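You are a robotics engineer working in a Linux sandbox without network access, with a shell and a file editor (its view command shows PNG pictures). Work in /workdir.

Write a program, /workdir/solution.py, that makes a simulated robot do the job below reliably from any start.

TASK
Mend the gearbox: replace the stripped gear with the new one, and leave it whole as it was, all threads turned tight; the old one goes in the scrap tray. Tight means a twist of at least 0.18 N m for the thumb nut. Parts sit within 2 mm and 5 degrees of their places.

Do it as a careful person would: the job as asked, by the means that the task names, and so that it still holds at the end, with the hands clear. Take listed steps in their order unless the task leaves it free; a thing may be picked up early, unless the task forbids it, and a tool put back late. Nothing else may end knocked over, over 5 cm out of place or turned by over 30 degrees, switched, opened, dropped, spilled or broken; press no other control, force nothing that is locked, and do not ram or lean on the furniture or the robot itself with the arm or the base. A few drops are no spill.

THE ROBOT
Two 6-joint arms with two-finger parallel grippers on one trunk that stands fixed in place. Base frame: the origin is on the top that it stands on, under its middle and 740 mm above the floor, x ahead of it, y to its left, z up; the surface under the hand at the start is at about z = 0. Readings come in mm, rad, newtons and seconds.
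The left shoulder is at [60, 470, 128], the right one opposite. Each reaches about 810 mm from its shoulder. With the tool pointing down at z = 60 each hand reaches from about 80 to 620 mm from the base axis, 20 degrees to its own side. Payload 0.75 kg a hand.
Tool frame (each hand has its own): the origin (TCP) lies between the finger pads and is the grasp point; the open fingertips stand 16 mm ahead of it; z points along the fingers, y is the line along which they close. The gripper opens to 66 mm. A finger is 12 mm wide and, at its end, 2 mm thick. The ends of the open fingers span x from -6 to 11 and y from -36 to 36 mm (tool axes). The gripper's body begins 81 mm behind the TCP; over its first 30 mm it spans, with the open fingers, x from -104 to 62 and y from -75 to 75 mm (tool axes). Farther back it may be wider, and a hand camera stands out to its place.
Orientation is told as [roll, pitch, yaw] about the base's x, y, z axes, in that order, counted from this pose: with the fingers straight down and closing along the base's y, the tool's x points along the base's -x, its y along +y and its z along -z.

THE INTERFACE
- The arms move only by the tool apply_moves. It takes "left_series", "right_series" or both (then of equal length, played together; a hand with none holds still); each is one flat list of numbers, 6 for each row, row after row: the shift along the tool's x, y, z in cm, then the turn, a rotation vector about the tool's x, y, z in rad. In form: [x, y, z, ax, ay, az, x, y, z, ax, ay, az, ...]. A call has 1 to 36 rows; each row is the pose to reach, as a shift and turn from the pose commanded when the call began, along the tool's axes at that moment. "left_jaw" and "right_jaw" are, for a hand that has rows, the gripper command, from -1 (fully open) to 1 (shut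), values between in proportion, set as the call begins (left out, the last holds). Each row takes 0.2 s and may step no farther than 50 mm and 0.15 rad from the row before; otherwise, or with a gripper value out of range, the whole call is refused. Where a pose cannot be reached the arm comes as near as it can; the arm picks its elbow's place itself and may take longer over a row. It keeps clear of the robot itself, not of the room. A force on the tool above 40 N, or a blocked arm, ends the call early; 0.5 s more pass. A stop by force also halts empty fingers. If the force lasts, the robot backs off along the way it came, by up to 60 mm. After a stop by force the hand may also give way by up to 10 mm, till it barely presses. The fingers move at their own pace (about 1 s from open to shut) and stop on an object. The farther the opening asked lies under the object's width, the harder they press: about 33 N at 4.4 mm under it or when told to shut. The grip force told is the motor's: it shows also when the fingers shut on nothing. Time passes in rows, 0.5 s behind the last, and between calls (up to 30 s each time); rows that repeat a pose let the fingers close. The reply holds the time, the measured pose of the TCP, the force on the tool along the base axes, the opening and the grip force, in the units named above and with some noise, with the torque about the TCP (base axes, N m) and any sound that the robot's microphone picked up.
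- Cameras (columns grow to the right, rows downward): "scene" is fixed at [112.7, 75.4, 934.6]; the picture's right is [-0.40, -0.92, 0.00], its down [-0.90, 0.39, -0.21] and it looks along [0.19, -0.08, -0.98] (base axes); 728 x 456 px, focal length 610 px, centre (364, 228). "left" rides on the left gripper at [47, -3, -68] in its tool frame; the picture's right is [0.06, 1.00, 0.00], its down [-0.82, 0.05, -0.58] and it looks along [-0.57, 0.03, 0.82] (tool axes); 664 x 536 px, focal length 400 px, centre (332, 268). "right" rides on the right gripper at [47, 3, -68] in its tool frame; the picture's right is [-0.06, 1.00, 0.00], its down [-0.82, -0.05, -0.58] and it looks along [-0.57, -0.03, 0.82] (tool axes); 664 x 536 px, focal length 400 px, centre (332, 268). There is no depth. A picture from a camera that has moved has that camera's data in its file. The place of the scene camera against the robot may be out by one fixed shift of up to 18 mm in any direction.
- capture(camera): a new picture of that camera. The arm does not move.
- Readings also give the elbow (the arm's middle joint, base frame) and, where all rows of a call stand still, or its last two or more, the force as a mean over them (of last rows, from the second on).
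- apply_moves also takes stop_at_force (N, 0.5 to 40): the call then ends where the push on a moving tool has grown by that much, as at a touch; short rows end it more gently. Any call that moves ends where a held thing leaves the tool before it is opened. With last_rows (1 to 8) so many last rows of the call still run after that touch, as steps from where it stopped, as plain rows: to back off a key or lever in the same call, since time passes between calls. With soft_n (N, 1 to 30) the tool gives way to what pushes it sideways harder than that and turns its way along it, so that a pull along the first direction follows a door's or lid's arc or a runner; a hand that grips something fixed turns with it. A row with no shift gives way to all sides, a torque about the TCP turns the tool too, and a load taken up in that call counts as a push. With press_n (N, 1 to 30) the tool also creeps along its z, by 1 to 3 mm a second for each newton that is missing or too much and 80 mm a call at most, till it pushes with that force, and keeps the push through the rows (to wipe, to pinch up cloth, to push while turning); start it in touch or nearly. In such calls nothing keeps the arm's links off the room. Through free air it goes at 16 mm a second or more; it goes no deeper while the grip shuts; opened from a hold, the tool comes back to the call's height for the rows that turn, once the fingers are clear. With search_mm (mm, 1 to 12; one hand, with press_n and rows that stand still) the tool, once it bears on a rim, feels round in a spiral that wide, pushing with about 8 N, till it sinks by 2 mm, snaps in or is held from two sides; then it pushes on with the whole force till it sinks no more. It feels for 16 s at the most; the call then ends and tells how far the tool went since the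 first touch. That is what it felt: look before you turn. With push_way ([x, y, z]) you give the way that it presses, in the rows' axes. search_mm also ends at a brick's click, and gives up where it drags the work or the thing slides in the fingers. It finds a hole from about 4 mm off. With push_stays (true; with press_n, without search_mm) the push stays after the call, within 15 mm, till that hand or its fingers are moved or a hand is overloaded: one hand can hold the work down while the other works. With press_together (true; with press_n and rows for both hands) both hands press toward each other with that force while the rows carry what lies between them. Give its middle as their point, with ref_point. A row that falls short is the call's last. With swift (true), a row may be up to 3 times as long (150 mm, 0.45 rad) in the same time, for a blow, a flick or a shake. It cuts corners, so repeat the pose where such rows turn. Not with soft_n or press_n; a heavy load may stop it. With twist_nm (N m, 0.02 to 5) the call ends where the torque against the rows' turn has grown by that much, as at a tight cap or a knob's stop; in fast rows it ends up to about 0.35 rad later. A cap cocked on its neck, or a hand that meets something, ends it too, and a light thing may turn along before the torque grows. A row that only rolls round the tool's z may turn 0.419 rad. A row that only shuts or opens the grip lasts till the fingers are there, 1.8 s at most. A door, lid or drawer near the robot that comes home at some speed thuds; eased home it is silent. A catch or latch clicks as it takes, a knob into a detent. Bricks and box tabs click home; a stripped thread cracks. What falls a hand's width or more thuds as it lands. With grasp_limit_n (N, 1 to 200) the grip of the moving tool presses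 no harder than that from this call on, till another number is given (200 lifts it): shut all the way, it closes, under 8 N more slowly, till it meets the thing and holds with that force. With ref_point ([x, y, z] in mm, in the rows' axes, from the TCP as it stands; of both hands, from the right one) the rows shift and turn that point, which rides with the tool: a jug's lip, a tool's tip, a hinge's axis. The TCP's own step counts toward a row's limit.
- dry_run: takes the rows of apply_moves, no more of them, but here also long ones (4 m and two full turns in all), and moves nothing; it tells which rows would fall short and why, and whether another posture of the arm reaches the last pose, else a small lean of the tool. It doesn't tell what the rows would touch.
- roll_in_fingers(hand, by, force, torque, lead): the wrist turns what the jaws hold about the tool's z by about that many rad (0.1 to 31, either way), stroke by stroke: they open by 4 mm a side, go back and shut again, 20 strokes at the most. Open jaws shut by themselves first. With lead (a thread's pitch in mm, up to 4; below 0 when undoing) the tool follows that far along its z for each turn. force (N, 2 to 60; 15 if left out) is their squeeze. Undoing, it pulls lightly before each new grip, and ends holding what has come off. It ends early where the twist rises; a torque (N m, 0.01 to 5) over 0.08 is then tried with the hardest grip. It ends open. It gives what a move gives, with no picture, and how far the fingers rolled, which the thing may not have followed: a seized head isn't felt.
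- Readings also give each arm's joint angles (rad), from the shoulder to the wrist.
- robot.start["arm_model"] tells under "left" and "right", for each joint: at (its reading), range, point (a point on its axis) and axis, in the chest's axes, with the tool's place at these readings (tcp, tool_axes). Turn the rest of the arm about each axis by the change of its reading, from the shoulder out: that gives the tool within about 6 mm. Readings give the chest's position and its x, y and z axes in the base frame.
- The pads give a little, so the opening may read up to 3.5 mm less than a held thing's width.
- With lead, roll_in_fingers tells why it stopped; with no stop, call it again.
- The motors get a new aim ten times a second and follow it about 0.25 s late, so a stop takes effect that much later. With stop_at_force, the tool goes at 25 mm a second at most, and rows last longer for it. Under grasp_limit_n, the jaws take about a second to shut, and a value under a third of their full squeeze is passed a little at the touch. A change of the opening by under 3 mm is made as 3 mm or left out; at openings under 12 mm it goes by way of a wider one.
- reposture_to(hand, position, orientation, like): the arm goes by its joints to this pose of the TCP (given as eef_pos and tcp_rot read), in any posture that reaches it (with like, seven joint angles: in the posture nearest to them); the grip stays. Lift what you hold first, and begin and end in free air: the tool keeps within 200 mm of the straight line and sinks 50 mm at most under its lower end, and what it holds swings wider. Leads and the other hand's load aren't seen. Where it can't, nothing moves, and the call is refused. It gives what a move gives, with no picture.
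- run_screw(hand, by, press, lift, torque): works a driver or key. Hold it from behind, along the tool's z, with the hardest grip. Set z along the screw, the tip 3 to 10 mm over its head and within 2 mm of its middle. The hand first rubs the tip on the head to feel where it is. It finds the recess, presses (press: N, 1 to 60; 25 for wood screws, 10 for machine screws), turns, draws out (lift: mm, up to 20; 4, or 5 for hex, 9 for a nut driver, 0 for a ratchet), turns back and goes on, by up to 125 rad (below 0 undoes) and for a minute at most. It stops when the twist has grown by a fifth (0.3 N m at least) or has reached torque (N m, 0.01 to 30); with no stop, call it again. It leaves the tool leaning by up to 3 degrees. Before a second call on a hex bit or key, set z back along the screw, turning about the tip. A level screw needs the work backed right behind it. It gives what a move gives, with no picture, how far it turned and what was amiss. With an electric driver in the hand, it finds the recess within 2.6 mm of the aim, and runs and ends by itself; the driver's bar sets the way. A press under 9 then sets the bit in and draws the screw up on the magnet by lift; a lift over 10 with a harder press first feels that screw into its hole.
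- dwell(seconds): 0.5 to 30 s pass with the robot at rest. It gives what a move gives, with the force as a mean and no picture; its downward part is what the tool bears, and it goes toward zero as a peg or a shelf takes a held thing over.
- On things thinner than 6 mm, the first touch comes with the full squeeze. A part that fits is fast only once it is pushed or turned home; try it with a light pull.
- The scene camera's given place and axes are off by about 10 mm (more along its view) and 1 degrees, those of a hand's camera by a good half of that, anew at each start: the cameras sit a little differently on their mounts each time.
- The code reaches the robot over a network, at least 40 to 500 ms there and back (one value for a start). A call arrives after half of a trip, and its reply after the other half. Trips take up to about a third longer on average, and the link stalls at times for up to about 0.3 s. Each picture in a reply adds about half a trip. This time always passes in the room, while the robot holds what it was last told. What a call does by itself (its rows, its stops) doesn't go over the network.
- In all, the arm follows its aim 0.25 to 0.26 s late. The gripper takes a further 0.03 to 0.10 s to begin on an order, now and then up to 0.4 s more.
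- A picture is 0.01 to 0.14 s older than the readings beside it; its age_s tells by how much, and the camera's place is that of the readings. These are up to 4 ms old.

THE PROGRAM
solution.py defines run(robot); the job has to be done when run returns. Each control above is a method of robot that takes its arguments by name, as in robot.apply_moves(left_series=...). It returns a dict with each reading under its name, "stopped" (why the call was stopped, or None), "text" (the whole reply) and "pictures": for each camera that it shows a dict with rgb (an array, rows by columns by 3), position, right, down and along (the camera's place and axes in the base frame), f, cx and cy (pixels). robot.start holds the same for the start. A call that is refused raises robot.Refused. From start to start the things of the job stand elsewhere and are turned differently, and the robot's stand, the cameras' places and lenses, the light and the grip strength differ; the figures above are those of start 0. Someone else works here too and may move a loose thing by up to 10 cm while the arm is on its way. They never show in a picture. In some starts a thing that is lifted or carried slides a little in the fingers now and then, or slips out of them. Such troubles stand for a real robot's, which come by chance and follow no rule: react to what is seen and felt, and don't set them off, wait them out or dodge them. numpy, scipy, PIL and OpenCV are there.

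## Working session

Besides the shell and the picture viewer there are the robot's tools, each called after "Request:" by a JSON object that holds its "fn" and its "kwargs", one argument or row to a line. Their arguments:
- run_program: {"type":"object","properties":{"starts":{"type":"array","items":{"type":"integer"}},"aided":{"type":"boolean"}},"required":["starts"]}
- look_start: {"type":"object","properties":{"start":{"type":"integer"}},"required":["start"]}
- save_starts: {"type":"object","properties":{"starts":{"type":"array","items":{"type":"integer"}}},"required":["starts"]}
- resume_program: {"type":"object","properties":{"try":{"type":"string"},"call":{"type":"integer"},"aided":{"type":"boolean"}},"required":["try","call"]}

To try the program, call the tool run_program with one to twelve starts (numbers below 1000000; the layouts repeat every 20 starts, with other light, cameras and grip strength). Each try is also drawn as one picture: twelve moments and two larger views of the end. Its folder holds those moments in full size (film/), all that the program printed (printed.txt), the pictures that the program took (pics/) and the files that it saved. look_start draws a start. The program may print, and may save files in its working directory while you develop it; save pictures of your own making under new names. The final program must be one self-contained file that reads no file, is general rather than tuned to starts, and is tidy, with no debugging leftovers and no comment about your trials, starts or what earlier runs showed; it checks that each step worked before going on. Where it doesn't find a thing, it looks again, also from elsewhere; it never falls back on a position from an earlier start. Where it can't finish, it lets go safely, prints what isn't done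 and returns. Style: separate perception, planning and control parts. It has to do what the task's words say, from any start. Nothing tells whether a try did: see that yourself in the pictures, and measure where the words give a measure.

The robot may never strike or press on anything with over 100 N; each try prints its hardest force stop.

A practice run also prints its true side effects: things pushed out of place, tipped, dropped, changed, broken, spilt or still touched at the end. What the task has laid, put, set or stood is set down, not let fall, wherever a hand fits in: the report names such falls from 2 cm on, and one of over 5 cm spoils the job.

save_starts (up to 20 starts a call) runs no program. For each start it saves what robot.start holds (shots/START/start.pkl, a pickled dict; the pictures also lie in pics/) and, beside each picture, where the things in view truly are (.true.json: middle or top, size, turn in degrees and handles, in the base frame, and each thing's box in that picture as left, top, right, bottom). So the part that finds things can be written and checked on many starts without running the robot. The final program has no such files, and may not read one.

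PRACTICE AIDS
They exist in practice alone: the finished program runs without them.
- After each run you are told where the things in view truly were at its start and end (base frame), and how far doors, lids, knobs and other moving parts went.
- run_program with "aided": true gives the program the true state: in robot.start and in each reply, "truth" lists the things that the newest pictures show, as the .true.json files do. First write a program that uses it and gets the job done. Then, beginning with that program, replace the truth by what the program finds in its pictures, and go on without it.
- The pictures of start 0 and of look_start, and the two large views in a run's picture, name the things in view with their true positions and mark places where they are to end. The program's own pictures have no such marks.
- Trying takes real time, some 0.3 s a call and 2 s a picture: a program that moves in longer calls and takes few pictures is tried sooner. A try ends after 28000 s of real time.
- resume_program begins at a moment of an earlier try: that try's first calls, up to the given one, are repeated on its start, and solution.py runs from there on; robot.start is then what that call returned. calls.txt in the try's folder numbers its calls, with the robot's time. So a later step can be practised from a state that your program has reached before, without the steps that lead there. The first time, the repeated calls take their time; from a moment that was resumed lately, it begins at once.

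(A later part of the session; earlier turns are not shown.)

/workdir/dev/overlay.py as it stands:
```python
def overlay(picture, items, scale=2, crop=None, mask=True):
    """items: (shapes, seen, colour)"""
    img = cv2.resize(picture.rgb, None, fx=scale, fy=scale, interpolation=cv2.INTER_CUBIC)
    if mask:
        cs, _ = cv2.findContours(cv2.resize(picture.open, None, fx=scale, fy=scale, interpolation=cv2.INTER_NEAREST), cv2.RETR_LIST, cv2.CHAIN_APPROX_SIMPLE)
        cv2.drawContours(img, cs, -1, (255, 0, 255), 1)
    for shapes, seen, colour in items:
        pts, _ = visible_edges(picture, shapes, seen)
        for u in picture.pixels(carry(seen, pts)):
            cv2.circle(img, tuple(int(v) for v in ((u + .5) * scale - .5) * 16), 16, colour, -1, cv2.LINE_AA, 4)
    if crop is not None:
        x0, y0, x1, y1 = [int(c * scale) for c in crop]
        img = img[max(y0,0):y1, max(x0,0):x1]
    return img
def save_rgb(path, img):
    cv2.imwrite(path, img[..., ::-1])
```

```bash
cd /workdir; cat src/70_job.py
```

```text
# =====================================================================
# The job
# =====================================================================

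class Hands:
    """What the hands can do with one part: look for it, pick it up, lay it down, fit it on."""
    SURVEY = {"right": ((320, -20, 10), (330, -200, 10)), "left": ((320, 60, 10), (300, 270, 10))}
    PECKS = ((0, 0), (0, 0), (0, 0), (1, 0), (-1, 0), (0, 1), (0, -1), (1.3, 1.3), (-1.3, -1.3), (1.3, -1.3), (-1.3, 1.3))

    def __init__(self, robot):
        self.bench = Bench(robot.start)
        self.planner = Planner(self.bench)
        self.arms = {side: Arm(robot, side, self.bench.calibration) for side in SIDES}
        self.seat_known = {side: self.bench.see_fingers(Picture(robot.start["pictures"][side], side), arm.opening)
                           for side, arm in self.arms.items()}
        self.arm = self.arms["left"]
        self.nut_seats = {}     # the height at which each nut was seen while it was still tight

    @property
    def held(self):
        return next((part for part in self.bench.parts if part.grip is not None), None)

    def use(self, side):
        """Make this arm the working one, after the other has gone out of its way."""
        if self.arm.side != side:
            self.rest()
            self.arm = self.arms[side]
        return self.arm

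    def rest(self):
        self.travel(self.planner.rest_pose(self.arm.side))

    def clear_of_bench(self, tool):
        """A pose raised, if need be, until the hand and its load pass over the gearbox."""
        part = self.held
        return at_height(tool, max(tool[2, 3], CLEAR_HEIGHT + hang(tool, part, part and part.grip)))

    def rise(self, pace=20):
        """Go straight up until the hand and its load are clear of the gearbox."""
        clear = self.clear_of_bench(self.arm.tool)
        if self.arm.tool[2, 3] < clear[2, 3] - 6:
            self.arm.move(clear, pace, free=False)
        if not self.arm.in_step:
            self.arm.regain_step()

    def travel(self, target, **options):
        """Go to a pose by a way that is clear of everything on the bench."""
        clear = self.clear_of_bench(target)
        self.rise()
        self.arm.move(clear, 45, rest=2, **options)
        if target[2, 3] < clear[2, 3]:
            self.arm.move(target, 25, rest=2)

    def look_from(self, tool):
        self.travel(tool, opening=None if self.held else Arm.FULL_OPENING)
        picture = self.arm.look()
        if not self.seat_known[picture.side] and not self.held:
            self.seat_known[picture.side] = self.bench.see_fingers(picture.uncovered(), self.arm.opening)
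        return self.bench.aim_picture(picture)

    def look_at(self, side, point, distance, twist=0.0):
        self.use(side)
        return self.look_from(self.planner.viewpoint(side, np.asarray(point, float), distance, twist))

    def look_near(self, point, distance, twist=0.0):
        """Look at a point with the nearer hand, and take the gearbox's measure too if it is close by."""
        picture = self.look_at(self.planner.nearest_side(point), point, distance, twist)
        if self.bench.over_gearbox(pose(point), 60):
            self.bench.see_gearbox(picture)
        return picture

    def survey(self):
        """Find the gearbox, calibrate both arms on it, and map the bench."""
        bench, pictures, found = self.bench, [], False
        for side, points in self.SURVEY.items():
            for point in points:
                pictures.append(self.look_at(side, point, 380))
                found |= bench.see_gearbox(pictures[-1]) if found else bench.see_gearbox(pictures[-1], 260, np.pi)
            if not found:
                self.find_gearbox()
                found = True
            end, good = STUDS[SIDES.index(side)], 0
            for share, distance, twist in ((0, 260, 0), (0.5, 200, 1.1), (0.5, 200, -1.1), (0.8, 180, -2.3 * np.sign(end)),
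                                           (0, 220, 0.5), (0, 220, -0.5), (0.5, 240, 1.7), (0.5, 240, -1.7)):
                if good < 4:
                    pictures.append(self.look_at(side, carry(bench.gearbox, (share * end, 0, 70)), distance, twist))
                    good += bench.see_gearbox(pictures[-1])
            if good < 3:
                raise Setback(f"the {side} camera does not make out the gearbox")
        bench.map_ground(pictures)
        for part in (bench.new, bench.tray):
            bench.find_lying(pictures, part, 450)
        self.planner.reserve_room()

    def search_points(self, middle):
        """Points to look at: where a thing was, round about there, and then the whole bench."""
        middle = np.r_[middle[:2], BOARD_TOP]
        near = [(middle, 300, 0.0), (middle, 300, 1.5), (middle, 300, -1.5)]
        near += [(middle + 110 * way, 330, 0.0) for way in (Y, -X, -Y, X)]
        return near + [(np.array([x, y, BOARD_TOP]), 380, 0.0) for y in (350, 180, 30, -30, -180, -350) for x in (220, 380)]

    def find_gearbox(self):
        for point, distance, twist in self.search_points(self.bench.gearbox[:3, 3]):
            side = self.arm.side if self.held else self.planner.nearest_side(point)
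            if self.bench.see_gearbox(self.look_at(side, point, distance, twist), 300, np.pi):
                return
        raise Setback("the gearbox is not to be seen")

    def find(self, part):
        """Look for a lost part until it is seen."""
        bench, pictures, tried = self.bench, [], []
        for point, distance, twist in self.search_points(part.place[:3, 3]):
            pictures.append(self.look_near(point, distance, twist))
            if part.kind is TRAY:
                if bench.find_lying(pictures[-1:], part, np.linalg.norm(point - part.place[:3, 3]) + 200):
                    return
            elif len(pictures) >= 3:
                for guess in bench.guess_poses(pictures[-3:], part, point, 90)[:3]:
                    middle = part.kind.middle_of(guess)
                    if sum(np.linalg.norm(middle - other) < 20 for other in tried) < 2:
                        tried.append(middle)
                        if self.examine(part, middle):
                            return
        raise Setback(f"the {part.name} is not to be seen")

    def examine(self, part, point):
        """Look closely, from three sides, whether and how a part lies at a point."""
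        bench = self.bench
        pictures = [self.look_near(point, 200, twist) for twist in (-1.8, 0, 1.8)]
        if bench.over_gearbox(pose(point)) and sum(bench.see_seated(picture, part) for picture in pictures) > 1:
            part.seated, part.place, part.lost = True, None, False
            part.astray &= part.kind is not NUT
            return True
        return any(bench.see_astray(pictures, part, guess) for guess in bench.guess_poses(pictures, part, point, 20)[:1])

    def sight_gearbox(self, needed=True):
        """Measure the gearbox, and what is held, from where the hand is."""
        picture, part = self.arm.look(), self.held
        if part and not self.bench.see_held(picture, part) and needed:
            raise Setback(f"the {part.name} cannot be made out in the fingers")
        before = self.bench.gearbox
        if not self.bench.see_gearbox(picture) and needed and self.bench.gearbox_in_view(picture):
            self.find_gearbox()
            raise Setback("the gearbox was not where it had been")
        if np.abs(change_between(before, self.bench.gearbox) * (1, 1, 1, 100, 100, 100)).max() > 10:
            raise Setback("the gearbox has been moved")
        return picture

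    def sight_part(self, part, sigma):
        """Measure a part that is to be picked up; search the picture if it is not where it was."""
        if part.seated:
            self.sight_gearbox()
            return
        picture, before = self.arm.look(), part.place
        if not self.bench.see_lying(picture, part, sigma):
            if part.astray or not self.bench.find_lying([picture], part, 140):
                part.lost = True
                raise Setback(f"the {part.name} is not where it was")
        if np.linalg.norm(part.place[:3, 3] - before[:3, 3]) > 5 * sigma:
            raise Setback(f"the {part.name} has been moved")

    def close_in(self, part, grip, tool):
        """Bring the open fingers round a part, looking on the way down."""
        def grasp_pose(height):
            target = holding(part, self.bench.pose_of(part), grip, tool)
            return shifted(target, height * (Z if part.seated else -target[:3, 2]))

        self.bench.calibration.gearbox_moved(1.0)
        self.travel(grasp_pose(60 if part.seated else 100), opening=grip_opening(part.kind, grip))
        self.sight_part(part, 4)
        self.arm.move(grasp_pose(28), 20, rest=2)
        self.sight_part(part, 2.5)
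        self.arm.move(grasp_pose(0), 8)
        self.arm.settle(grasp_pose(0))
        if self.arm.miss(grasp_pose(0)) > 3:
            raise Setback(f"the fingers did not get round the {part.name}")

    def take_hold(self, part, where):
        """Note that the fingers have shut on a part at where."""
        part.grip = inverse(self.arm.tool) @ where
        part.grip[1, 3] -= part.kind.middle_of(part.grip)[1]
        part.seated, part.place = False, None

    def pick_up(self, part, side, grip):
        arm, seated = self.use(side), part.seated
        self.close_in(part, grip, self.planner.tool_at_part(side, part, grip)[1])
        if seated and part.kind is NUT:
            self.take_hold(part, self.unscrew(part))
        else:
            arm.grasp(grip_width(part.kind, grip))
            self.take_hold(part, self.bench.pose_of(part))
        if part.astray and not seated:
            arm.move(arm.tool @ pose(-20 * Z), 5, free=False)
        self.rise(5 if seated or part.astray else 15)
        self.bench.calibration.gearbox_moved(1.5 * (seated or part.astray))
        if not self.bench.see_held(arm.look(), part):
            raise Setback(f"the {part.name} cannot be made out in the fingers")

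    def hand_over(self, part):
        """Hold a part out, underside first in the fingers, for the other hand to take it from its top."""
        giver, taker = self.arm, self.arms[other_side(self.arm.side)]
        offer, take = self.planner.choose_meeting(giver.side, part)
        self.travel(offer)
        self.bench.see_held(giver.look(), part)
        keeper, where = giver, giver.tool @ part.grip
        self.arm, part.place, part.grip, part.astray = taker, where, None, True
        try:
            self.close_in(part, grip_for(part.kind, 0), take)
            taker.grasp(part.kind.width)
            keeper, where = taker, part.place
        finally:
            self.arm = self.arms[other_side(keeper.side)]
            with suppress(Setback):
                self.arm.release(Arm.FULL_OPENING if keeper is taker else part.kind.width + 20)
                self.arm.move(self.arm.tool @ pose(-100 * Z), 15, free=False)
                self.rest()
            self.arm, part.lost = keeper, False
            self.take_hold(part, where)
        if not self.bench.see_held(taker.look(), part):
            raise Setback(f"the {part.name} cannot be made out in the fingers")

    def let_go(self, part):
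        """Open the fingers and note where the part then is."""
        part.place, part.grip, part.astray = self.arm.tool @ part.grip, None, False
        self.arm.release(min(self.arm.opening + 16, Arm.FULL_OPENING))

    def lower_onto(self, part, where, tool):
        """Lower the held part from just above until it rests at where, let it go and draw back."""
        arm = self.arm
        target = holding(part, where, part.grip, tool)
        for depth in (3, 6, 9, 12, 15):
            arm.move(shifted(target, -depth * Z), 4, free=False)
            height = arm.tool[2, 3] - target[2, 3]
            if height > 1.8 - depth:
                break
        if height > 4.5:
            raise Setback(f"something is in the way under the {part.name}")
        self.let_go(part)
        part.place = levelled(part.place)
        arm.move(shifted(arm.tool, 45 * Z), 15, rest=2)
        if not self.bench.see_lying(arm.look(), part, 2.5):
            part.lost = True
            raise Setback(f"the {part.name} is not where it was laid")

    def tip_down(self, part):
        """Set a part that is held from the side on the edge of its underside, from where it tips upright."""
        nearest = grip_for(part.kind, np.clip(lean_of(part.grip), -0.6, 0.6))
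        spot, tool = self.planner.choose_spot(self.arm.side, part, nearest, self.arm.tool)
        tool = at_height(tool, spot[2, 3] + hang(tool, part, part.grip))
        self.travel(shifted(tool, 20 * Z))
        self.arm.move(tool, 4, free=False)
        self.let_go(part)
        part.lost = True
        self.arm.move(self.arm.tool @ pose(-40 * Z), 10, free=False)

    def lay_aside(self, part, next_side=None):
        if abs(lean_of(part.grip)) > UNDERNEATH:
            self.hand_over(part)
        if abs(lean_of(part.grip)) > SIDEWAYS:
            self.tip_down(part)
            return
        spot, tool = self.planner.choose_spot(self.arm.side, part, part.grip, self.arm.tool @ part.grip, next_side)
        self.travel(shifted(tool, 25 * Z))
        self.bench.see_held(self.arm.look(), part)
        try:
            self.lower_onto(part, spot, tool)
        except Setback:
            self.bench.block(spot)
            raise

    def lay_in_tray(self, part):
        bench, side, tray = self.bench, self.arm.side, self.bench.tray
        sideways = 0.42 if side == "left" else -0.42
        picture = self.look_from(self.planner.viewpoint(side, tray.place[:3, 3], 270, ray=(-0.25, sideways, 0.87)))
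        bench.find_lying([picture], tray, 140)
        tool = self.planner.tool_at_tray(side, part, part.grip)[1]
        self.travel(shifted(tool, 45 * Z))
        picture = self.arm.look()
        bench.see_held(picture, part)
        if not bench.see_lying(picture, tray, 3):
            tray.lost = True
            raise Setback("the scrap tray is not where it was")
        floor = flat_pose(*tray.place[:2, 3], BOARD_TOP + TRAY_FLOOR)
        self.arm.move(shifted(holding(part, floor, part.grip, tool), 12 * Z), 12)
        self.lower_onto(part, floor, tool)

    def fit_on(self, part):
        """Thread the held part onto its pin or studs and lower it as far as it goes by itself."""
        bench, arm = self.bench, self.arm
        entry = STUD_TOP if part.kind in (BAR, NUT) else PIN_TOP
        bottom = part.seat[2, 3] + THREAD_LENGTH * (part.kind is NUT)
        cost, tool = self.planner.tool_at_seat(arm.side, part, part.grip)
        if not cost < self.planner.TOO_HARD:
            raise Setback(f"the {part.name} sits too askew in the fingers")

        def over(height, offset=(0, 0)):
            return holding(part, bench.gearbox @ shifted(at_height(part.seat, height), (*offset, 0)), part.grip, tool)

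        def highest():
            ends = np.outer((-1, 1), X) * (STUDS[1] if part.kind is BAR else 0)
            return carry(arm.tool @ part.grip, ends)[:, 2].max()

        bench.calibration.gearbox_moved(1.0)
        for aside in (0, 55, -55):
            self.travel(over(CLEAR_HEIGHT, (0, aside)))
            if bench.gearbox_in_view(self.sight_gearbox()):
                break
        if aside:
            self.travel(over(CLEAR_HEIGHT))
        for offset in self.PECKS:
            arm.move(over(entry + 4, offset), 8)
            arm.settle(over(entry + 4, offset), 1.0)
            self.sight_gearbox()
            arm.settle(over(entry + 4, offset), 0.5)
            arm.move(over(entry - 8, offset), 2, free=False)
            bench.calibration.gearbox_moved(0.5)
            self.sight_gearbox(needed=False)
            if highest() < entry - 4:
                break
            arm.move(shifted(arm.tool, 6 * Z), 4, free=False)
        else:
            raise Setback(f"the {part.name} does not go on")
        arm.move(over(bottom - 2.5), 4, free=False)
        self.let_go(part)
        part.seated = True
        bench.calibration.gearbox_moved(1.0)
        if part.kind is not NUT:
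            self.check_seat(part)
        part.place = None

    def check_seat(self, part):
        """Draw back from a part that has been fitted, and see that it sits."""
        self.arm.move(shifted(self.arm.tool, 40 * Z), 15, rest=2)
        if not self.bench.see_seated(self.sight_gearbox(needed=False), part):
            part.seated, part.lost = False, True
            raise Setback(f"the {part.name} does not sit in its place")

    # Threads. The wrist turns the nut in strokes, and between them the open fingers go back and are centred anew.

    STROKE, TIGHT = 2.9, 0.21

    def regrip(self, nut, angle):
        """Take the nut on its stud with the wrist at this angle; tell how high it stands over its seat."""
        bench, arm, grip = self.bench, self.arm, grip_for(NUT, 0)
        if abs(angle - arm.roll_angle) > 0.1:
            arm.roll(angle - arm.roll_angle)
        arm.wait(1)
        bench.calibration.gearbox_moved(1.0)
        picture = self.sight_gearbox(needed=False)
        seat = bench.pose_of(nut)
        where = bench.fit_part(picture, nut, shifted(seat, THREAD_LENGTH / 2 * Z), (1.5, 1.5, 3, 0.01, 0.01, 0.01))
        if where is None:
            nut.seated, nut.place, nut.lost = False, seat, True
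            raise Setback(f"the {nut.name} cannot be made out on its stud")
        arm.settle(holding(nut, levelled(where), grip, arm.tool))
        arm.grasp(NUT.width)
        return where[2, 3] - self.nut_seats.setdefault(nut, np.clip(where[2, 3], seat[2, 3] - 2, seat[2, 3] + 2))

    def unscrew(self, nut):
        """Turn the nut until it is well off its thread, and tell its pose; the fingers end shut on it."""
        spare = 0
        for _ in range(16):
            spare += self.regrip(nut, self.STROKE) > THREAD_LENGTH - 1.3
            self.arm.roll(-2 * self.STROKE)
            if spare == 2:
                return shifted(self.bench.pose_of(nut), THREAD_LENGTH * Z)
            self.arm.release(NUT.width + 11)
        raise Setback(f"the {nut.name} does not come loose")

    def screw_down(self, nut):
        """Turn a nut that stands on its stud down to its seat, slowly toward the end, and tighten it."""
        arm, heights = self.arm, []
        for _ in range(16):
            heights.append(self.regrip(nut, -self.STROKE))
            if len(heights) > 3 and heights[-1] > max(heights[-4] - 1.0, 1.0):
                break
            near = heights[-1] < 2 * THREAD_PITCH
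            stopped = not arm.roll(2 * self.STROKE, 1.5 * THREAD_PITCH, 0.17 if near else 0.4, twist_nm=0.12)
            arm.release(NUT.width + 11)
            if near and (stopped or heights[-1] < 0) and self.tighten(nut) > self.TIGHT:
                return
        raise Setback(f"the {nut.name} does not turn tight")

    def tighten(self, nut):
        """Turn the seated nut on in small steps; tell the twist that it took, less the wrist's own friction."""
        arm = self.arm

        def twist_after_step():
            arm.roll(0.05)
            return arm.twist

        arm.roll(-self.STROKE - arm.roll_angle)
        friction = np.mean([twist_after_step() for _ in range(7)][1:])
        height = self.regrip(nut, arm.roll_angle)
        twists, best = [0.0] * 3, 0.0
        while best < self.TIGHT + 0.06 and len(twists) < 33:
            twists.append(twist_after_step() - friction)
            best = max(best, np.mean(twists[-3:]))
        arm.release(NUT.width + 16)
        return best if height < 1.5 * THREAD_PITCH else 0.0


class Job(Hands):
    """The steps in their order. Each is tried again from whatever state a setback has left."""

    def recover(self):
        """Get the working hand into free air, and note what has become of its load."""
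        arm, part = self.arm, self.held
        arm.load = None
        if part:
            arm.wait(5)
            if arm.opening > 3.5:
                arm.load = arm.opening
            else:
                part.place, part.grip, part.lost, part.astray = arm.tool @ part.grip, None, True, True
        if not self.held:
            arm.wait(3, opening=max(arm.opening + 12, 36))
        self.rise(8)
        self.bench.calibration.gearbox_moved(3.0)

    def persist(self, step, *arguments, tries=7):
        """Do a step, and again after a setback; tell whether it worked in the end."""
        for attempt in range(tries):
            try:
                if attempt:
                    self.recover()
                step(*arguments)
                return True
            except (Setback, np.linalg.LinAlgError) as setback:
                print(f"Setback: {setback}.")
        return False

    def retrieve(self, part):
        """Bring a part that is lost, has fallen or is still in the hand to a spot where it lies well."""
        for _ in range(3):
            if part.lost:
                self.find(part)
            if part.astray and part.grip is None:
                side, grip = self.planner.choose_rescue(part)
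                try:
                    self.pick_up(part, side, grip)
                finally:
                    part.lost = part.place is not None
            if part.grip is not None:
                self.lay_aside(part)
            if not part.lost:
                return
        raise Setback(f"the {part.name} does not come to lie upright")

    def fetch(self, part, tool_at_goal=None):
        """Get a part into the hand that can take it to its goal, by way of a spot that both reach if need be."""
        for _ in range(3):
            side, grip, next_side = self.planner.choose_grasp(part, tool_at_goal)
            self.pick_up(part, side, grip)
            if not next_side:
                return
            self.lay_aside(part, next_side)
        raise Setback(f"the {part.name} cannot be passed on")

    def take_out(self, part):
        self.retrieve(part)
        if part.seated:
            self.fetch(part)
            self.lay_aside(part)

    def scrap(self, part):
        self.retrieve(part)
        if self.bench.tray.lost:
            self.find(self.bench.tray)
        if not self.bench.in_tray(part):
            self.fetch(part, self.planner.tool_at_tray)
            self.lay_in_tray(part)

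    def put_in(self, part):
        self.retrieve(part)
        if not part.seated:
            self.fetch(part, self.planner.tool_at_seat)
            self.fit_on(part)
        elif part.kind is NUT:
            side, grip, _ = self.planner.choose_grasp(part)
            self.use(side)
            self.close_in(part, grip, self.planner.tool_at_part(side, part, grip)[1])
        if part.kind is NUT:
            self.screw_down(part)

    def inspect(self):
        """See that the bar and its nuts hold the gears in, and that the stripped gear still lies in the tray."""
        bench = self.bench
        for part in (*bench.nuts[::-1], bench.bar):
            pictures = (self.look_near(bench.pose_of(part)[:3, 3], 150, twist) for twist in (0.0, 1.5, -1.5))
            if not any(bench.see_seated(picture, part) for picture in pictures):
                raise Setback(f"the {part.name} is not seen in its place")
        if not bench.old.lost and bench.old.grip is None:
            bench.old.lost = not bench.see_lying(self.look_near(bench.old.place[:3, 3], 200), bench.old, 4)
        self.scrap(bench.old)

    def withdraw(self):
        """Lay down what is still held, and draw the hand clear."""
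        self.recover()
        if self.held:
            self.lay_aside(self.held)
        self.rest()

    def abandon(self):
        """Lower what is held until it touches something, let go of it and draw the hand clear."""
        part = self.held
        if part:
            with suppress(Setback):
                self.arm.move(at_height(self.arm.tool, hang(self.arm.tool, part, part.grip)), 4, free=False, stop_at_force=15)
            self.let_go(part)
        self.rest()

    def steps(self):
        bench = self.bench
        yield "look the bench over", self.survey, ()
        for part in (*bench.nuts, bench.bar, bench.red, bench.blue):
            yield f"take the {part.name} off", self.take_out, (part,)
        yield "put the stripped gear in the scrap tray", self.scrap, (bench.old,)
        for part in (bench.new, bench.blue, bench.red, bench.bar, *bench.nuts):
            yield f"fit the {part.name}", self.put_in, (part,)
        yield "check the work", self.inspect, ()

    def run(self):
        steps = list(self.steps())
        for done, (_, step, arguments) in enumerate(steps):
            if not self.persist(step, *arguments):
                print("Not done: " + "; ".join(name for name, _, _ in steps[done:]) + ".")
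                break
        if not self.persist(self.withdraw, tries=3):
            self.persist(self.abandon, tries=2)


def run(robot):
    Job(robot).run()
```

```bash
cd /workdir; cat src/60_plan.py; cat src/10_head.py
```

```text
# =====================================================================
# Planning
# =====================================================================

CLEAR_HEIGHT = 122.0            # whatever is above this passes over the gearbox
MEETING = (290.0, 0.0, 280.0)   # where one hand takes a part from the other
ANY_TURN = np.arange(16) * np.pi / 8
USUAL_LEANS = (0, -0.15, 0.15, -0.3, 0.3)
WIDE_LEANS = (-0.45, 0.45, -0.6, 0.6)
STEEP_LEANS = (-1.3, 1.3, -1.57, 1.57, -2.0, 2.0, -2.3, 2.3, -2.6, 2.6, -2.9, 2.9, np.pi)
SIDEWAYS, UNDERNEATH = 1.0, 1.8     # the leans from which a grip counts as one from the side, or from below


def other_side(side):
    return SIDES[1 - SIDES.index(side)]


def excess(amount, scale):
    """A cost that grows with the square of an amount, once that is above zero."""
    return (np.maximum(amount, 0) / scale) ** 2


def grip_for(kind, lean):
    """A part's pose in the tool frame when the hand leans this much about its closing line."""
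    if abs(lean) < SIDEWAYS:
        height, overlap = kind.tip_height + 7 * (np.cos(lean) + abs(np.sin(lean))), 7
    else:
        height, overlap = kind.waist, min(kind.size[2] - kind.waist - 1.5 + 4 * abs(np.sin(lean)), 7)
    return inverse(pose(height * Z, turn(lean * Y) @ TOOL_DOWN) @ pose((overlap - FINGERTIP) * Z))


def lean_of(grip):
    return np.arctan2(grip[0, 2], -grip[2, 2])


def grip_width(kind, grip):
    return kind.width if abs(lean_of(grip)) < SIDEWAYS else kind.rim_width


def grip_opening(kind, grip):
    return min(grip_width(kind, grip) + 20, Arm.FULL_OPENING)


def holding(part, where, grip, like):
    """The tool's pose that has a part at where. A round part leaves the tool facing as like does."""
    return (turned_like(where, like @ grip) if part.kind.teeth else where) @ inverse(grip)


def hang(tool, part=None, grip=None):
    """How far the hand, or the part held with this grip, reaches below the TCP."""
    points = hand_points(20, 30)[0]
    if grip is not None:
        points = np.vstack([points, carry(grip, part.kind.wire[0])])
    return -(points @ tool[2, :3]).min()


class Planner:
    """Chooses hands, grasps, viewpoints and spots, by a cost that grows near the limits of reach and room."""
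    TOO_HARD = 100.0

    def __init__(self, bench):
        self.bench, self.chains = bench, bench.calibration.chains
        self.relay, self.reserved = flat_pose(150, 0), {}

    def strain(self, side, tool):
        chain = self.chains[side]
        stretch = chain.stretch(tool)
        if stretch > 600:
            return np.inf
        joints = chain.posture(tool)
        if np.any(joints < chain.limits[:, 0] + 0.12) or np.any(joints > chain.limits[:, 1] - 0.12):
            return np.inf
        wrist = excess(0.55 - joints[4], 0.05) + excess(abs(joints[3]) - 2.0, 0.15) + 0.15 * joints[5] ** 2
        return excess(stretch - 555, 12) + excess(260 - stretch, 20) + wrist

    def crowding(self, tool, part, grip):
        """How near the hand, with its fingers round a part, comes to the ground and to other things."""
        points, margins = hand_points(grip_width(part.kind, grip), grip_opening(part.kind, grip))
        points = carry(tool, points)
        low = points[:, 2] < CLEAR_HEIGHT
        if not low.any():
            return 0.0
        ground = min(BOARD_TOP, carry(tool @ grip, part.kind.wire[0])[:, 2].min())
        gaps = np.min([points[low, 2] - ground] + [solid.gaps(points[low]) for solid in self.bench.solids(part)], axis=0)
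        return excess(1 - (gaps / margins[low]).min(), 1 / 6)

    def best_tool(self, side, part, where, grip, turns):
        """Of the ways to have a part at where, turned about its own axis, the easiest: its cost and tool pose."""
        if part.kind.teeth:
            grip = turned_like(grip, pose())
        best = np.inf, where @ inverse(grip)
        for angle in turns:
            tool = where @ flat_pose(0, 0, 0, angle) @ inverse(grip)
            cost = excess(np.pi - tilt_of(tool) - 0.3, 0.12)
            if cost < min(best[0], self.TOO_HARD):
                above = at_height(tool, CLEAR_HEIGHT + hang(tool, part, grip))
                cost += max(self.strain(side, tool), self.strain(side, above))
                if cost < best[0]:
                    best = min(best, (cost + self.crowding(tool, part, grip), tool), key=lambda option: option[0])
        return best

    def tool_at_spot(self, side, part, grip, spot):
        return self.best_tool(side, part, spot, grip, ANY_TURN if part.kind.teeth else (0,))

    def tool_at_seat(self, side, part, grip):
        return self.best_tool(side, part, self.bench.gearbox @ part.seat, grip, (0, np.pi) if part.kind.teeth else (0,))

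    def tool_at_tray(self, side, part, grip):
        return self.tool_at_spot(side, part, grip, flat_pose(*self.bench.tray.place[:2, 3], BOARD_TOP + TRAY_FLOOR))

    def tool_at_part(self, side, part, grip):
        return self.tool_at_seat(side, part, grip) if part.seated else self.tool_at_spot(side, part, grip, part.place)

    def grips(self, part, leans=USUAL_LEANS):
        """The grips that a part can be held with, each with a cost for its lean."""
        return [(grip_for(part.kind, lean) @ flat_pose(0, 0, 0, flip), min((lean / 0.1) ** 2, 40))
                for lean in leans for flip in ((0,) if part.kind.teeth else (0, np.pi))]

    def ease(self, side, part, spot):
        """The cost of the best grasp that this hand has on a part at a spot."""
        return min(cost + self.tool_at_spot(side, part, grip, spot)[0] for grip, cost in self.grips(part))

    def choose_grasp(self, part, tool_at_goal=None):
        """The hand and the grip to fetch a part with; and the hand to pass it on to, if that is needed."""
        def costs(tool_at, ways):
            return np.array([tool_at(side, part, grip)[0] for side, grip, _ in ways])

        def tool_at_relay(side, part, grip):
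            return self.tool_at_spot(side, part, grip, self.relay)

        ways = [(side, grip, cost) for side in SIDES for grip, cost in self.grips(part)]
        leaning = np.array([cost for _, _, cost in ways])
        awry = np.where((leaning > 0) & (part.kind is NUT), np.inf, 0)
        fetch = leaning + costs(self.tool_at_part, ways) + (awry if part.seated else 0)
        total, next_side = fetch, None
        if tool_at_goal:
            bring, relay = costs(tool_at_goal, ways) + awry, costs(tool_at_relay, ways)
            first, second = fetch + relay, leaning + relay + bring
            total = fetch + bring
            if first.min() + second.min() + 8 < total.min():
                total, next_side = first, ways[second.argmin()][0]
        if not total.min() < self.TOO_HARD:
            raise Setback(f"the {part.name} is out of reach")
        return *ways[total.argmin()][:2], next_side

    def choose_rescue(self, part):
        """The hand and the grip for a part that may lie anywhere and any way up."""
        leans = USUAL_LEANS + WIDE_LEANS + (STEEP_LEANS if part.kind.teeth else ())
        cost, side, grip = min(((cost / 4 + self.tool_at_part(side, part, grip)[0], side, grip)
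                                for side in SIDES for grip, cost in self.grips(part, leans)),
                               key=lambda option: option[0])
        if not cost < self.TOO_HARD:
            raise Setback(f"the {part.name} lies where no hand gets at it")
        return side, grip

    def choose_meeting(self, side, part):
        """The poses of this hand and the other as they meet on the held part in mid-air, their fingers crosswise."""
        options, across = [], (X if side == "right" else -X)
        for lean, roll, cross in product(np.arange(0.9, 1.9, 0.22), ANY_TURN, (-np.pi / 2, np.pi / 2)):
            offer = pose(MEETING, turn(lean * across) @ TOOL_DOWN @ turn(roll * Z))
            take = offer @ turned_like(part.grip, pose()) @ flat_pose(0, 0, 0, cross) @ inverse(grip_for(part.kind, 0))
            cost = sum(self.strain(hand, tool @ pose(-back * Z))
                       for hand, tool in ((side, offer), (other_side(side), take)) for back in (0, 100))
            options.append((cost + (take[2, 2] - offer[2, 2]) ** 2, offer, take))
        cost, offer, take = min(options, key=lambda option: option[0])
        if not cost < self.TOO_HARD:
            raise Setback(f"the hands cannot meet on the {part.name}")
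        return offer, take

    def spots(self, part, sides, near):
        """Bare, level spots for a part, as poses with costs; those first that suit these hands and lie near."""
        bench = self.bench
        grid = level_grid(bench.XS, bench.YS, 0.0)
        local = np.abs(carry(inverse(bench.gearbox), grid))
        ahead = grid[..., 0] - bench.gearbox[0, 3]
        bare = ((local[..., 0] > 140) | (local[..., 1] > 60)) & ((bench.levels == BOARD_TOP) | (ahead < -60))
        taken = [(other.kind, other.place) for other in bench.parts
                 if other is not part and other.place is not None and not other.lost]
        if len(sides) == 1:
            taken += [(other.kind, spot) for other, spot in self.reserved.items() if other is not part]
        for kind, place in taken:
            offsets = np.abs(carry(inverse(place), grid + place[2, 3] * Z))
            bare &= np.any(offsets[..., :2] > np.maximum(np.add(kind.size[:2], 4), 24), axis=-1)
        cost = np.linalg.norm(grid[..., :2] - near[:2, 3], axis=-1) / 100 + 1.5 * (bench.levels == 0)
        cost += excess(110 - np.hypot(np.maximum(local[..., 0] - 94, 0), local[..., 1]), 15)
        cost += excess(ahead - 20, 35) + excess(170 - grid[..., 0], 25)
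        for side in sides:
            away = np.linalg.norm((grid - self.chains[side].shoulder)[..., :2], axis=-1)
            cost += excess(away - 460, 40) + excess(280 - away, 30)
        around = level_grid(*[np.arange(-126, 127, 3.0)] * 2, 0.0)
        found = []
        for swing in (0.0,) if part.kind.teeth else np.arange(-8, 8) * np.pi / 16:
            yaw = yaw_of(near) + swing
            room = (np.linalg.norm(around, axis=-1) < max(part.kind.size[0] + 8, 32) if part.kind.teeth
                    else np.all(np.abs(around @ turn(yaw * Z))[..., :2] < np.add(part.kind.size[:2], (8, 14)), axis=-1))
            fits = sum(cv2.erode(np.uint8(bare & (bench.levels == level)), np.uint8(room), borderValue=0)
                       for level in (0.0, BOARD_TOP))
            costs = np.where(fits, cost + 0.3 * abs(swing), np.inf)
            for _ in range(8):
                i, j = np.unravel_index(costs.argmin(), costs.shape)
                if np.isfinite(costs[i, j]):
                    found.append((costs[i, j], flat_pose(bench.XS[i], bench.YS[j], bench.levels[i, j], yaw)))
                costs[max(i - 7, 0):i + 7, max(j - 7, 0):j + 7] = np.inf
        return sorted(found, key=lambda entry: entry[0])[:16]

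    def choose_spot(self, side, part, grip, near, next_side=None):
        """Where a hand lays a part down, maybe for the other to take it up: the spot and the tool's pose."""
        best = self.TOO_HARD, None, None
        for cost, spot in self.spots(part, {side, next_side or side}, near):
            if cost < best[0]:
                effort, tool = self.tool_at_spot(side, part, grip, spot)
                cost += effort + (self.ease(next_side, part, spot) if next_side else 0)
                best = min(best, (cost, spot, tool), key=lambda option: option[0])
        if best[1] is None:
            self.reserved = {}
            raise Setback(f"there is no room to lay the {part.name} down")
        return best[1:]

    def reserve_room(self):
        """Set room aside for passing a gear from hand to hand, and for the bar, before small parts take it."""
        bench = self.bench
        options = [(cost + sum(self.ease(side, bench.old, spot) for side in SIDES), spot)
                   for cost, spot in self.spots(bench.old, SIDES, bench.gearbox)[:6]]
        self.relay = min(options, key=lambda option: option[0], default=(0, self.relay))[1]
        self.reserved = {bench.old: self.relay}
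        side, grip, _ = self.choose_grasp(bench.bar)
        self.reserved[bench.bar] = self.choose_spot(side, bench.bar, grip, bench.pose_of(bench.bar))[0]

    def viewpoint(self, side, point, distance, twist=0.0, ray=(-0.34, 0, 0.94)):
        """A tool pose whose camera has the point at this distance along a ray (tool axes), leaning as reach demands."""
        chain, camera = self.chains[side], self.bench.calibration.mount(side)[:3, 3]
        away = unit((point - chain.shoulder) * (1, 1, 0))
        upright = turn((np.arctan2(away[1], away[0]) + twist) * Z) @ TOOL_DOWN
        for lean in np.arange(0, 0.9, 0.05):
            axes = turn(lean * np.cross(away, Z)) @ upright
            tool = pose(point - axes @ (camera + distance * np.array(ray)), axes)
            tool = at_height(tool, max(tool[2, 3], CLEAR_HEIGHT + 35))
            if chain.stretch(tool) < 565:
                break
        return tool

    def nearest_side(self, point):
        return min(SIDES, key=lambda side: np.linalg.norm(point - self.chains[side].shoulder))

    def rest_pose(self, side):
        return pose(self.chains[side].shoulder * (1, 0.8, 1) + (200, 0, 150), TOOL_DOWN)
"""Mend the gearbox: swap the stripped gear for the new one and close the box again.

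Lengths are in mm and angles in rad. A pose is a 4x4 matrix; a small change of
pose is a 6-vector (shift, then rotation vector).

  Geometry     poses and the arm's kinematics
  Perception   shapes of the things, edge fitting, self-calibration, search by colour
  Control      moves that allow for sag and friction, the gripper, threads
  Planning     which hand, which grasp, where to lay a part
  Job          the steps in their order, each one checked
"""
from contextlib import suppress
from copy import copy
from dataclasses import dataclass
from functools import cached_property, lru_cache
from itertools import product

import cv2
import numpy as np
from scipy.spatial.transform import Rotation


# =====================================================================
# Geometry
# =====================================================================

SIDES = ("left", "right")
X, Y, Z = np.eye(3)
TOOL_DOWN = np.diag([-1.0, 1.0, -1.0])


def unit(v):
    return v / np.linalg.norm(v, axis=-1, keepdims=True)


def wrapped(angle):
    return (angle + np.pi) % (2 * np.pi) - np.pi


def turn(vector):
    """Rotation matrix of a rotation vector."""
    return cv2.Rodrigues(np.asarray(vector, float))[0]


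def turn_vector(matrix):
    return Rotation.from_matrix(matrix).as_rotvec()


def turn_onto(a, b):
    """The least rotation that takes direction a to direction b."""
    axis = np.cross(a, b)
    size = np.linalg.norm(axis)
    if size < 1e-9:
        return np.eye(3) if np.dot(a, b) > 0 else turn(np.pi * X)
    return turn(axis / size * np.arctan2(size, np.dot(a, b)))


def pose(place=(0, 0, 0), axes=np.eye(3)):
    matrix = np.eye(4)
    matrix[:3, :3], matrix[:3, 3] = axes, place
    return matrix


def flat_pose(x, y, z=0.0, yaw=0.0):
    return pose((x, y, z), turn(yaw * Z))


def inverse(matrix):
    return pose(-matrix[:3, :3].T @ matrix[:3, 3], matrix[:3, :3].T)


def carry(matrix, points):
    """Points taken through a pose."""
    return np.asarray(points, float) @ matrix[:3, :3].T + matrix[:3, 3]


def shifted(matrix, shift):
    return pose(matrix[:3, 3] + shift, matrix[:3, :3])


def at_height(matrix, z):
    return shifted(matrix, (z - matrix[2, 3]) * Z)


def change(step):
    """The pose that stands for a small change."""
    return pose(step[:3], turn(step[3:]))


def change_between(old, new):
    """The small change, along old's own axes, that leads from old to new."""
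    relative = inverse(old) @ new
    return np.r_[relative[:3, 3], turn_vector(relative[:3, :3])]


def adjoint(matrix):
    """Takes a small change from a pose's own axes to those that it is given in."""
    axes = matrix[:3, :3]
    return np.block([[axes, np.cross(matrix[:3, 3], axes.T).T], [np.zeros((3, 3)), axes]])


def pose_numbers(tool):
    """A tool's pose as the robot tells it: place, then roll, pitch and yaw."""
    return np.r_[tool[:3, 3], Rotation.from_matrix(tool[:3, :3] @ TOOL_DOWN.T).as_euler("xyz")]


def numbered_pose(values):
    return pose(values[:3], Rotation.from_euler("xyz", values[3:]).as_matrix() @ TOOL_DOWN)


def read_pose(reply, side):
    return numbered_pose(np.r_[reply[side + "_eef_pos"], reply[side + "_tcp_rot"]])


def spread(*sigmas):
    return np.diag(np.square(np.asarray(sigmas, float)))


def yaw_of(matrix):
    return np.arctan2(matrix[1, 0], matrix[0, 0])


def turned_like(matrix, other):
    """A pose turned about its own z until its y points as nearly as can be along the other's."""
    x, y, _ = other[:3, 1] @ matrix[:3, :3]
    return matrix @ flat_pose(0, 0, 0, np.arctan2(-x, y))


def tilt_of(matrix):
    return np.arccos(np.clip(matrix[2, 2], -1, 1))


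def levelled(matrix):
    return flat_pose(*matrix[:3, 3], yaw_of(matrix))


class Chain:
    """Kinematics of one arm as its motors tell it."""

    def __init__(self, model, chest):
        self.used = [j for j, axis in enumerate(model["axis"]) if any(axis)]
        self.axes = unit(np.array(model["axis"], float)[self.used])
        self.points = np.array(model["point"], float)[self.used] + chest
        self.at = np.array(model["at"], float)[self.used]
        self.limits = np.array(model["range"], float)[self.used]
        tool_axes = Rotation.from_matrix(np.array(model["tool_axes"]).T).as_matrix()
        self.tool = pose(np.array(model["tcp"]) + chest, tool_axes)
        self.shoulder = self.points[1]
        self.roll_way = np.sign(self.axes[5] @ self.tool[:3, 2])
        self.wrist_length = np.linalg.norm(self.tool[:3, 3] - self.points[4])

    def forward(self, joints):
        """The tool's pose, and how it moves (shift, turn; base axes) with each joint."""
        link, axes, points = np.eye(4), [], []
        for axis, point, angle in zip(self.axes, self.points, joints - self.at):
            axes.append(link[:3, :3] @ axis)
            points.append(link[:3, :3] @ point + link[:3, 3])
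            rotation = turn(axis * angle)
            link = link @ pose(point - rotation @ point, rotation)
        tool = link @ self.tool
        return tool, np.c_[np.cross(axes, tool[:3, 3] - np.array(points)), axes].T

    def stretch(self, tool):
        """Distance from the shoulder to the wrist."""
        return np.linalg.norm(tool[:3, 3] - self.wrist_length * tool[:3, 2] - self.shoulder)

    def solve(self, target, seed):
        """Joint angles near seed that give the target pose, or come closest."""
        joints = np.array(seed, float)
        for _ in range(40):
            tool, rates = self.forward(joints)
            miss = np.r_[target[:3, 3] - tool[:3, 3], 200 * turn_vector(target[:3, :3] @ tool[:3, :3].T)]
            if np.abs(miss).max() < 0.01:
                break
            rates[3:] *= 200
            step = np.linalg.solve(rates.T @ rates + 4 * np.eye(6), rates.T @ miss)
            joints += step * min(1.0, 0.3 / np.abs(step).max())
        return joints

    def posture(self, target):
        """Joint angles for a target pose: elbow up, the wrist bent its usual way, each roll within half a turn."""
        seed = self.at.copy()
        wrist = target[:3, 3] - self.wrist_length * target[:3, 2]
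        now, wanted = (self.points[4] - self.shoulder)[:2], (wrist - self.shoulder)[:2]
        seed[0] += self.axes[0, 2] * wrapped(np.arctan2(wanted[1], wanted[0]) - np.arctan2(now[1], now[0]))
        tool, rates = self.forward(seed)
        seed[5] += np.sign(rates[5, 5]) * wrapped(yaw_of(target) - yaw_of(tool))
        joints = self.solve(target, seed)
        if joints[4] < 0:
            joints = self.solve(target, joints * (1, 1, 1, 1, -1, 1) + (0, 0, 0, np.pi, 0, np.pi))
        joints[3:] = wrapped(joints[3:])
        return joints
```

```bash
cd /workdir; cat dev/x21.py dev/trace.py dev/drops.py; cat dev/harness.py | head -80
```

```text
def run(robot):
    """toss parts in awkward ways, then retrieve them"""
    t0=time.time(); robot=_R[0]=Spy(robot,RESUME[1] if RESUME else 0)
    job=_JOB[0]=undump('/workdir/runs/%s/ck_%d.pkl'%RESUME,robot) if RESUME else Job(robot); b=job.bench
    rnd=random.Random(int(abs(robot.start['left_eef_pos'][0]*1000+robot.start['right_eef_pos'][1]*77)))
    def truth(part):
        t=true_part(robot,part); return t and (carry(inverse(b.gearbox),t['centre']).round(0),t.get('tilt'))
    Hands.find=(lambda f: lambda s,p: (f(s,p),told(p))[0])(Hands.find)
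    def told(part):
        w=b.pose_of(part); keep=part.place; part.place=w
        say('FOUND',part.name,carry(inverse(b.gearbox),carry(w,part.kind.size[2]/2*Z)).round(0),'%.0f'%np.degrees(tilt_of(w)),'seated'*part.seated,'TRUE',truth(part)); part.place=keep
    def side_lay(part):
        side=job.planner.nearest_side(part.place[:3,3]); job.pick_up(part,side,grip_for(NUT,0.6)); way=1 if side=='left' else -1
        spot,tool=job.planner.choose_spot(side,part,grip_for(NUT,-0.25),b.gearbox@flat_pose(-way*170,-40))
        best=None
        for sg,k in product((1,-1),ANY_TURN):
            t=pose(spot[:3,3],turn(k*Z)@turn(sg*0.85*Y)@TOOL_DOWN); t=at_height(t,11+hang(t,part,part.grip))
            if tilt_of(t@part.grip)>1.2:
                c=job.planner.strain(side,t)+job.planner.crowding(t,part,part.grip)
                if best is None or c<best[0]: best=c,t
        say('TOSS side','cost %.0f'%best[0],best[1][:3,3]); job.travel(shifted(best[1],15*Z)); job.arm.move(best[1],4,free=False); job.let_go(part); part.lost=part.astray=True; job.rise()
    def toss(part,tilt):
        if part is nut and rnd.random()<.7: return side_lay(part)
        job.fetch(part); arm=job.arm; side=arm.side; way=1 if side=='left' else -1
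        spot=job.planner.spots(part,{side},b.gearbox@flat_pose(-way*170,-40))[0][1]
        away=unit((spot[:3,3]-arm.chain.shoulder)*(1,1,0)); best=None
        for yaw,roll in product(np.arange(-3,3,.4),(0,np.pi)):
            tool=pose(spot[:3,3],turn(yaw*Z)@turn(tilt*Y)@TOOL_DOWN@turn(roll*Z)); tool=at_height(tool,10+hang(tool,part,part.grip)+(18 if tilt>.5 else 60))
            if tool[2,3]>150: continue
            c=job.planner.strain(side,tool)+job.planner.crowding(tool,part,part.grip)+job.planner.strain(side,job.clear_of_bench(tool))
            if best is None or c<best[0]: best=c,tool
        if best is None: best=99,tool
        say('TOSS',part.name,tilt,'cost %.0f'%best[0],best[1][:3,3])
        if best[0]>30: job.lay_aside(part); return
        job.travel(best[1]); job.let_go(part); part.lost=part.astray=True; job.rise()
    try:
        done=[]
        if RESUME:
            nut=[n for n in b.nuts if not n.seated][0]
            for part in b.parts:
                if part.astray: ok=job.persist(job.retrieve,part,tries=2); say('RESULT',ok,part.place is not None and truth(part)); done.append(str(ok))
            if job.held: raise Exception('held')
        else: job.persist(job.survey); nut=b.nuts[rnd.randrange(2)]; job.persist(job.take_out,nut)
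        for rep in range(12):
            if time.time()-t0>LAST_STEP: break
            part=(nut,b.new)[(rep+(nut is b.nuts[0]))%2]
            if part.lost: continue
            try: toss(part,rnd.uniform(1.3,1.9) if part is nut else rnd.uniform(1.75,2.0))
            except Setback as e: job.recover()
            job.arm.wait(1); dump('ck_%d.pkl'%robot.n,job); say('== RETRIEVE',part.name,'CK')
            ok=job.persist(job.retrieve,part,tries=4); say('RESULT',ok,part.place is not None and truth(part)); done.append(part.name[-4:]+':'+str(ok))
            if part.grip is not None: break
        job.persist(job.withdraw,tries=2); print(*done)
    except Exception: print(traceback.format_exc()[-300:])
    print('real %.0f s'%(time.time()-t0))

# ---------------------------------------------------------------- dev tracing (writes trace.txt; stdout stays short)
import traceback
_T=open('trace.txt','w'); _R=[None]
def say(*a):
    _T.write('#%d t%.0f '%(_R[0].n,_R[0].last.get('t',0))+' '.join(str(x) for x in a)+'\n'); _T.flush()
def _short(x):
    if isinstance(x,Part): return x.name
    if isinstance(x,np.ndarray) and x.shape==(4,4): return str(x[:3,3].round(1))
    if isinstance(x,(float,np.floating)): return '%.2f'%x
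    if isinstance(x,(str,bool,int,np.bool_)) or x is None: return str(x)
    return ''
def _wrap(cls,name,before=False,after=True):
    f=getattr(cls,name)
    def g(s,*a,**k):
        if before: say('>',name,*map(_short,a))
        try: r=f(s,*a,**k)
        except Setback as e:
            if not getattr(e,'said',0): say('!!',name,e); e.said=1
            raise
        if after: say(' ',name,*map(_short,a),'=',*(map(_short,r) if isinstance(r,tuple) else [_short(r)]),*_LAST); _LAST.clear()
        return r
    setattr(cls,name,g)
_LAST=[]
def _fitwrap(name):
    f=globals()[name]
    def g(p,shapes,expected,doubt,*a):
        n=len(_LAST); fit=f(p,shapes,expected,doubt,*a); d=change_between(expected,fit.seen); del _LAST[n:]
        _LAST.append('[%.2f n%d c%.0f d(%.1f %.1f %.1f|%.1f %.1f)]'%(fit.share,fit.count,fit.cost,*d[:3],*np.degrees(d[3:5]))); return fit
    globals()[name]=g
_fitwrap('fit_shapes'); _fitwrap('fit_thing')
for _n in ('see_gearbox','fit_part','find_lying','see_fingers','see_astray'): _wrap(Bench,_n)
for _n in ('pick_up','lay_aside','lay_in_tray','fit_on','unscrew','screw_down','find','find_gearbox','recover','let_go','hand_over','tip_down','examine','inspect'): _wrap(Job if _n in ('recover','inspect') else Hands,_n,True,False)
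for _n in ('regrip','tighten'): _wrap(Hands,_n)
for _n in ('choose_grasp','choose_spot','choose_rescue'): _wrap(Planner,_n)
_roll=Arm.roll
def _roll2(a,angle,*r,**k):
    b=a.roll_angle; ok=_roll(a,angle,*r,**k)
    if abs(angle)<.1: _T.write(' %.2f/%.2f'%(a.roll_angle,a.twist))
    elif k: say('  roll %.2f -> %.2f'%(b,a.roll_angle),ok,'twist %.2f'%a.twist)
    return ok
Arm.roll=_roll2
_look=Arm.look
def _look2(a):
    p=_look(a); job=_JOB[0]; n=a.robot.n
    dump('p_%03d.pkl'%n,dict(middle=p.middle,f=p.focal,camera=p.camera,tool=a.tool,opening=a.opening,box=job.bench.gearbox,side=a.side,joints=a.joints,truth=a.robot.truth,png=_PN[0],cal=a.calibration,parts=[(q.name,q.seated,q.place,q.grip,q.lost) for q in job.bench.parts]))
    cv2.imwrite('i_%03d.jpg'%n,p.rgb[...,::-1],[cv2.IMWRITE_JPEG_QUALITY,97])
    return p
Arm.look=_look2; _PN=[0]; _JOB=[None]
_settle=Arm.settle
def _settle2(a,t,*r,**k):
    n=a.robot.n; _settle(a,t,*r,**k); say('  settle',a.robot.n-n,'%.2f'%a.miss(t),'stretch %.0f'%a.chain.stretch(t))
Arm.settle=_settle2
_persist=Job.persist
def _persist2(job,step,*a,**k):
    at=[i for i,(n,s,g) in enumerate(job.steps()) if s==step and g==a]
    if not at: return _persist(job,step,*a,**k)
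    job.at=at[0]; job.arm.wait(1)
    dump('ck_%d.pkl'%_R[0].n,job); say('== STEP',job.at,step.__name__,*map(_short,a),'CK')
    return _persist(job,step,*a,**k)
Job.persist=_persist2
_wp=Bench.weigh_pose
def _wp2(b,*a):
    n=len(_LAST); r=_wp(b,*a); del _LAST[n:]; return r
Bench.weigh_pose=_wp2
def _report(job):
    for side in SIDES:
        try: job.look_at(side,job.bench.gearbox[:3,3],330)
        except Exception as e: print('report',e)
    job.rest()
def run(robot):
    t0=time.time()
    if RESUME:
        robot=_R[0]=Spy(robot,RESUME[1]); job=_JOB[0]=undump('/workdir/runs/%s/ck_%d.pkl'%RESUME,robot); first=job.at
    else:
        robot=_R[0]=Spy(robot); job=_JOB[0]=Job(robot); first=0
    try:
        for name,step,a in list(job.steps())[first:LAST_STEP+1]:
            if not job.persist(step,*a): print('Not done:',name); break
        else:
            if LAST_STEP<99: job.at=LAST_STEP+1; job.arm.wait(1); dump('ck_%d.pkl'%robot.n,job); say('== END CK')
        if not job.persist(job.withdraw,tries=3): job.persist(job.abandon,tries=2)
    except Exception: print(traceback.format_exc()[-700:])
    print('real %.0f s'%(time.time()-t0))

# ---------------------------------------------------------------- dev: let go of the load at a random row, then photograph where it went
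import random
_D=dict(at=None)
_send0=Arm._send
def _send2(a,rows,opening=None,**k):
    job=_JOB[0]; moving=np.abs(np.array(rows)[:,:3]).max()>3
    if _D['at'] is not None and a.load and job.held and moving and opening is None:
        if _D['at']<len(rows):
            n=_D['at']; _D['at']=None; w=a.load; part=job.held
            _send0(a,rows[:n+1],**k); a.load=None
            _send0(a,[np.zeros(6)]*2,opening=w+7); _send0(a,[np.zeros(6)]*5,opening=0); a.load=w
            say('DROP',part.name,'from',(inverse(job.bench.gearbox)@a.tool@part.grip)[:3,3].round(0))
            raise Setback('the part slipped out of the fingers')
        _D['at']-=len(rows)
    return _send0(a,rows,opening,**k)
Arm._send=_send2
TN={'left nut':'thumb nut','right nut':'thumb nut','bar':'bridge bar'}
def true_part(robot,part):
    T=[t for t in robot.truth if t['name']==TN.get(part.name,part.name)]
    if part.kind is NUT:
        job=_JOB[0]; other=[n for n in job.bench.nuts if n is not part][0]; o=job.bench.pose_of(other)
        if o is not None and not other.lost: T=[t for t in T if np.linalg.norm(np.array(t['centre'][:2])-o[:2,3])>18 or abs(t['centre'][2]-o[2,3]-7)>12]
    return min(T,key=lambda t:np.linalg.norm(np.array(t['centre'][:2])-part.place[:2,3])) if T else None

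# ---------------------------------------------------------------- dev harness
import pickle, sys, os, time
np.set_printoptions(precision=2, suppress=True, linewidth=170)
exec(open('/workdir/dev/overlay.py').read())
class Spy:
    """counts calls, logs replies"""
    def __init__(s, robot, n=0):
        s._r=robot; s.start=robot.start; s.Refused=robot.Refused; s.n=n; s.log=open('replies.txt','w'); s.truth=robot.start.get('truth'); s.last=robot.start
    def __getattr__(s, name):
        f=getattr(s._r,name)
        def call(**kw):
            s.n+=1
            short={k:(v if not k.endswith('series') else '%d rows last %s'%(len(v)//6,v[-6:])) for k,v in kw.items()}
            s.log.write('#%d %s %s\n'%(s.n,name,short))
            try: r=f(**kw)
            except Exception as e:
                s.log.write('REFUSED %s\n'%e); s.n-=REFUSED_UNCOUNTED; raise
            if name!='capture':
                s.last=r if 'left_eef_pos' in r else s.last
                side=kw.get('hand') or ('left' if 'left_series' in kw else 'right')
                other='right_' if side=='left' else 'left_'
                s.log.write('   '+' | '.join(l for l in r['text'].split('\n') if not l.startswith((other,'chest',side+'_elbow')) and 'joints allow' not in l).replace(side+'_','')+'\n')
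            s.log.flush()
            if r.get('truth'): s.truth=r['truth']
            return r
        return call
REFUSED_UNCOUNTED=0
def truth_of(robot,name): return [t for t in robot.truth if t['name']==name]
def extra(reply):
    return [l for l in reply['text'].split('\n') if not l.startswith(('left_','right_','chest','t:')) and 'joints allow' not in l]
class _P(pickle.Pickler):
    def persistent_id(s,o):
        if isinstance(o,Spy): return 'robot'
        if isinstance(o,Kind): return 'G'+[k for k in ('PINION_GEAR','HUB_GEAR','WORN_GEAR','NUT','BAR','TRAY') if globals()[k] is o][0]
        if isinstance(o,type) and globals().get(o.__name__) is o and o.__module__==Arm.__module__: return 'G'+o.__name__
        if callable(o) and getattr(o,'__module__',None)==Arm.__module__ and globals().get(getattr(o,'__name__',''),None) is o: return 'G'+o.__name__
def dump(path,obj):
    with open(path,'wb') as f: _P(f).dump(obj)
def undump(path,robot=None):
    class U(pickle.Unpickler):
        def persistent_load(s,k): return robot if k=='robot' else globals()[k[1:]]
    o=U(open(path,'rb')).load()
    if hasattr(o,'bench'):
        for q in o.bench.parts: q.kind=WORN_GEAR if 'strip' in q.name else min((PINION_GEAR,HUB_GEAR,NUT,BAR,TRAY),key=lambda k:abs(k.width-q.kind.width))
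    return o
def checkpoint(robot,obj,label=''):
    dump('ck_%d.pkl'%robot.n,obj); print('CK',robot.n,label)
```

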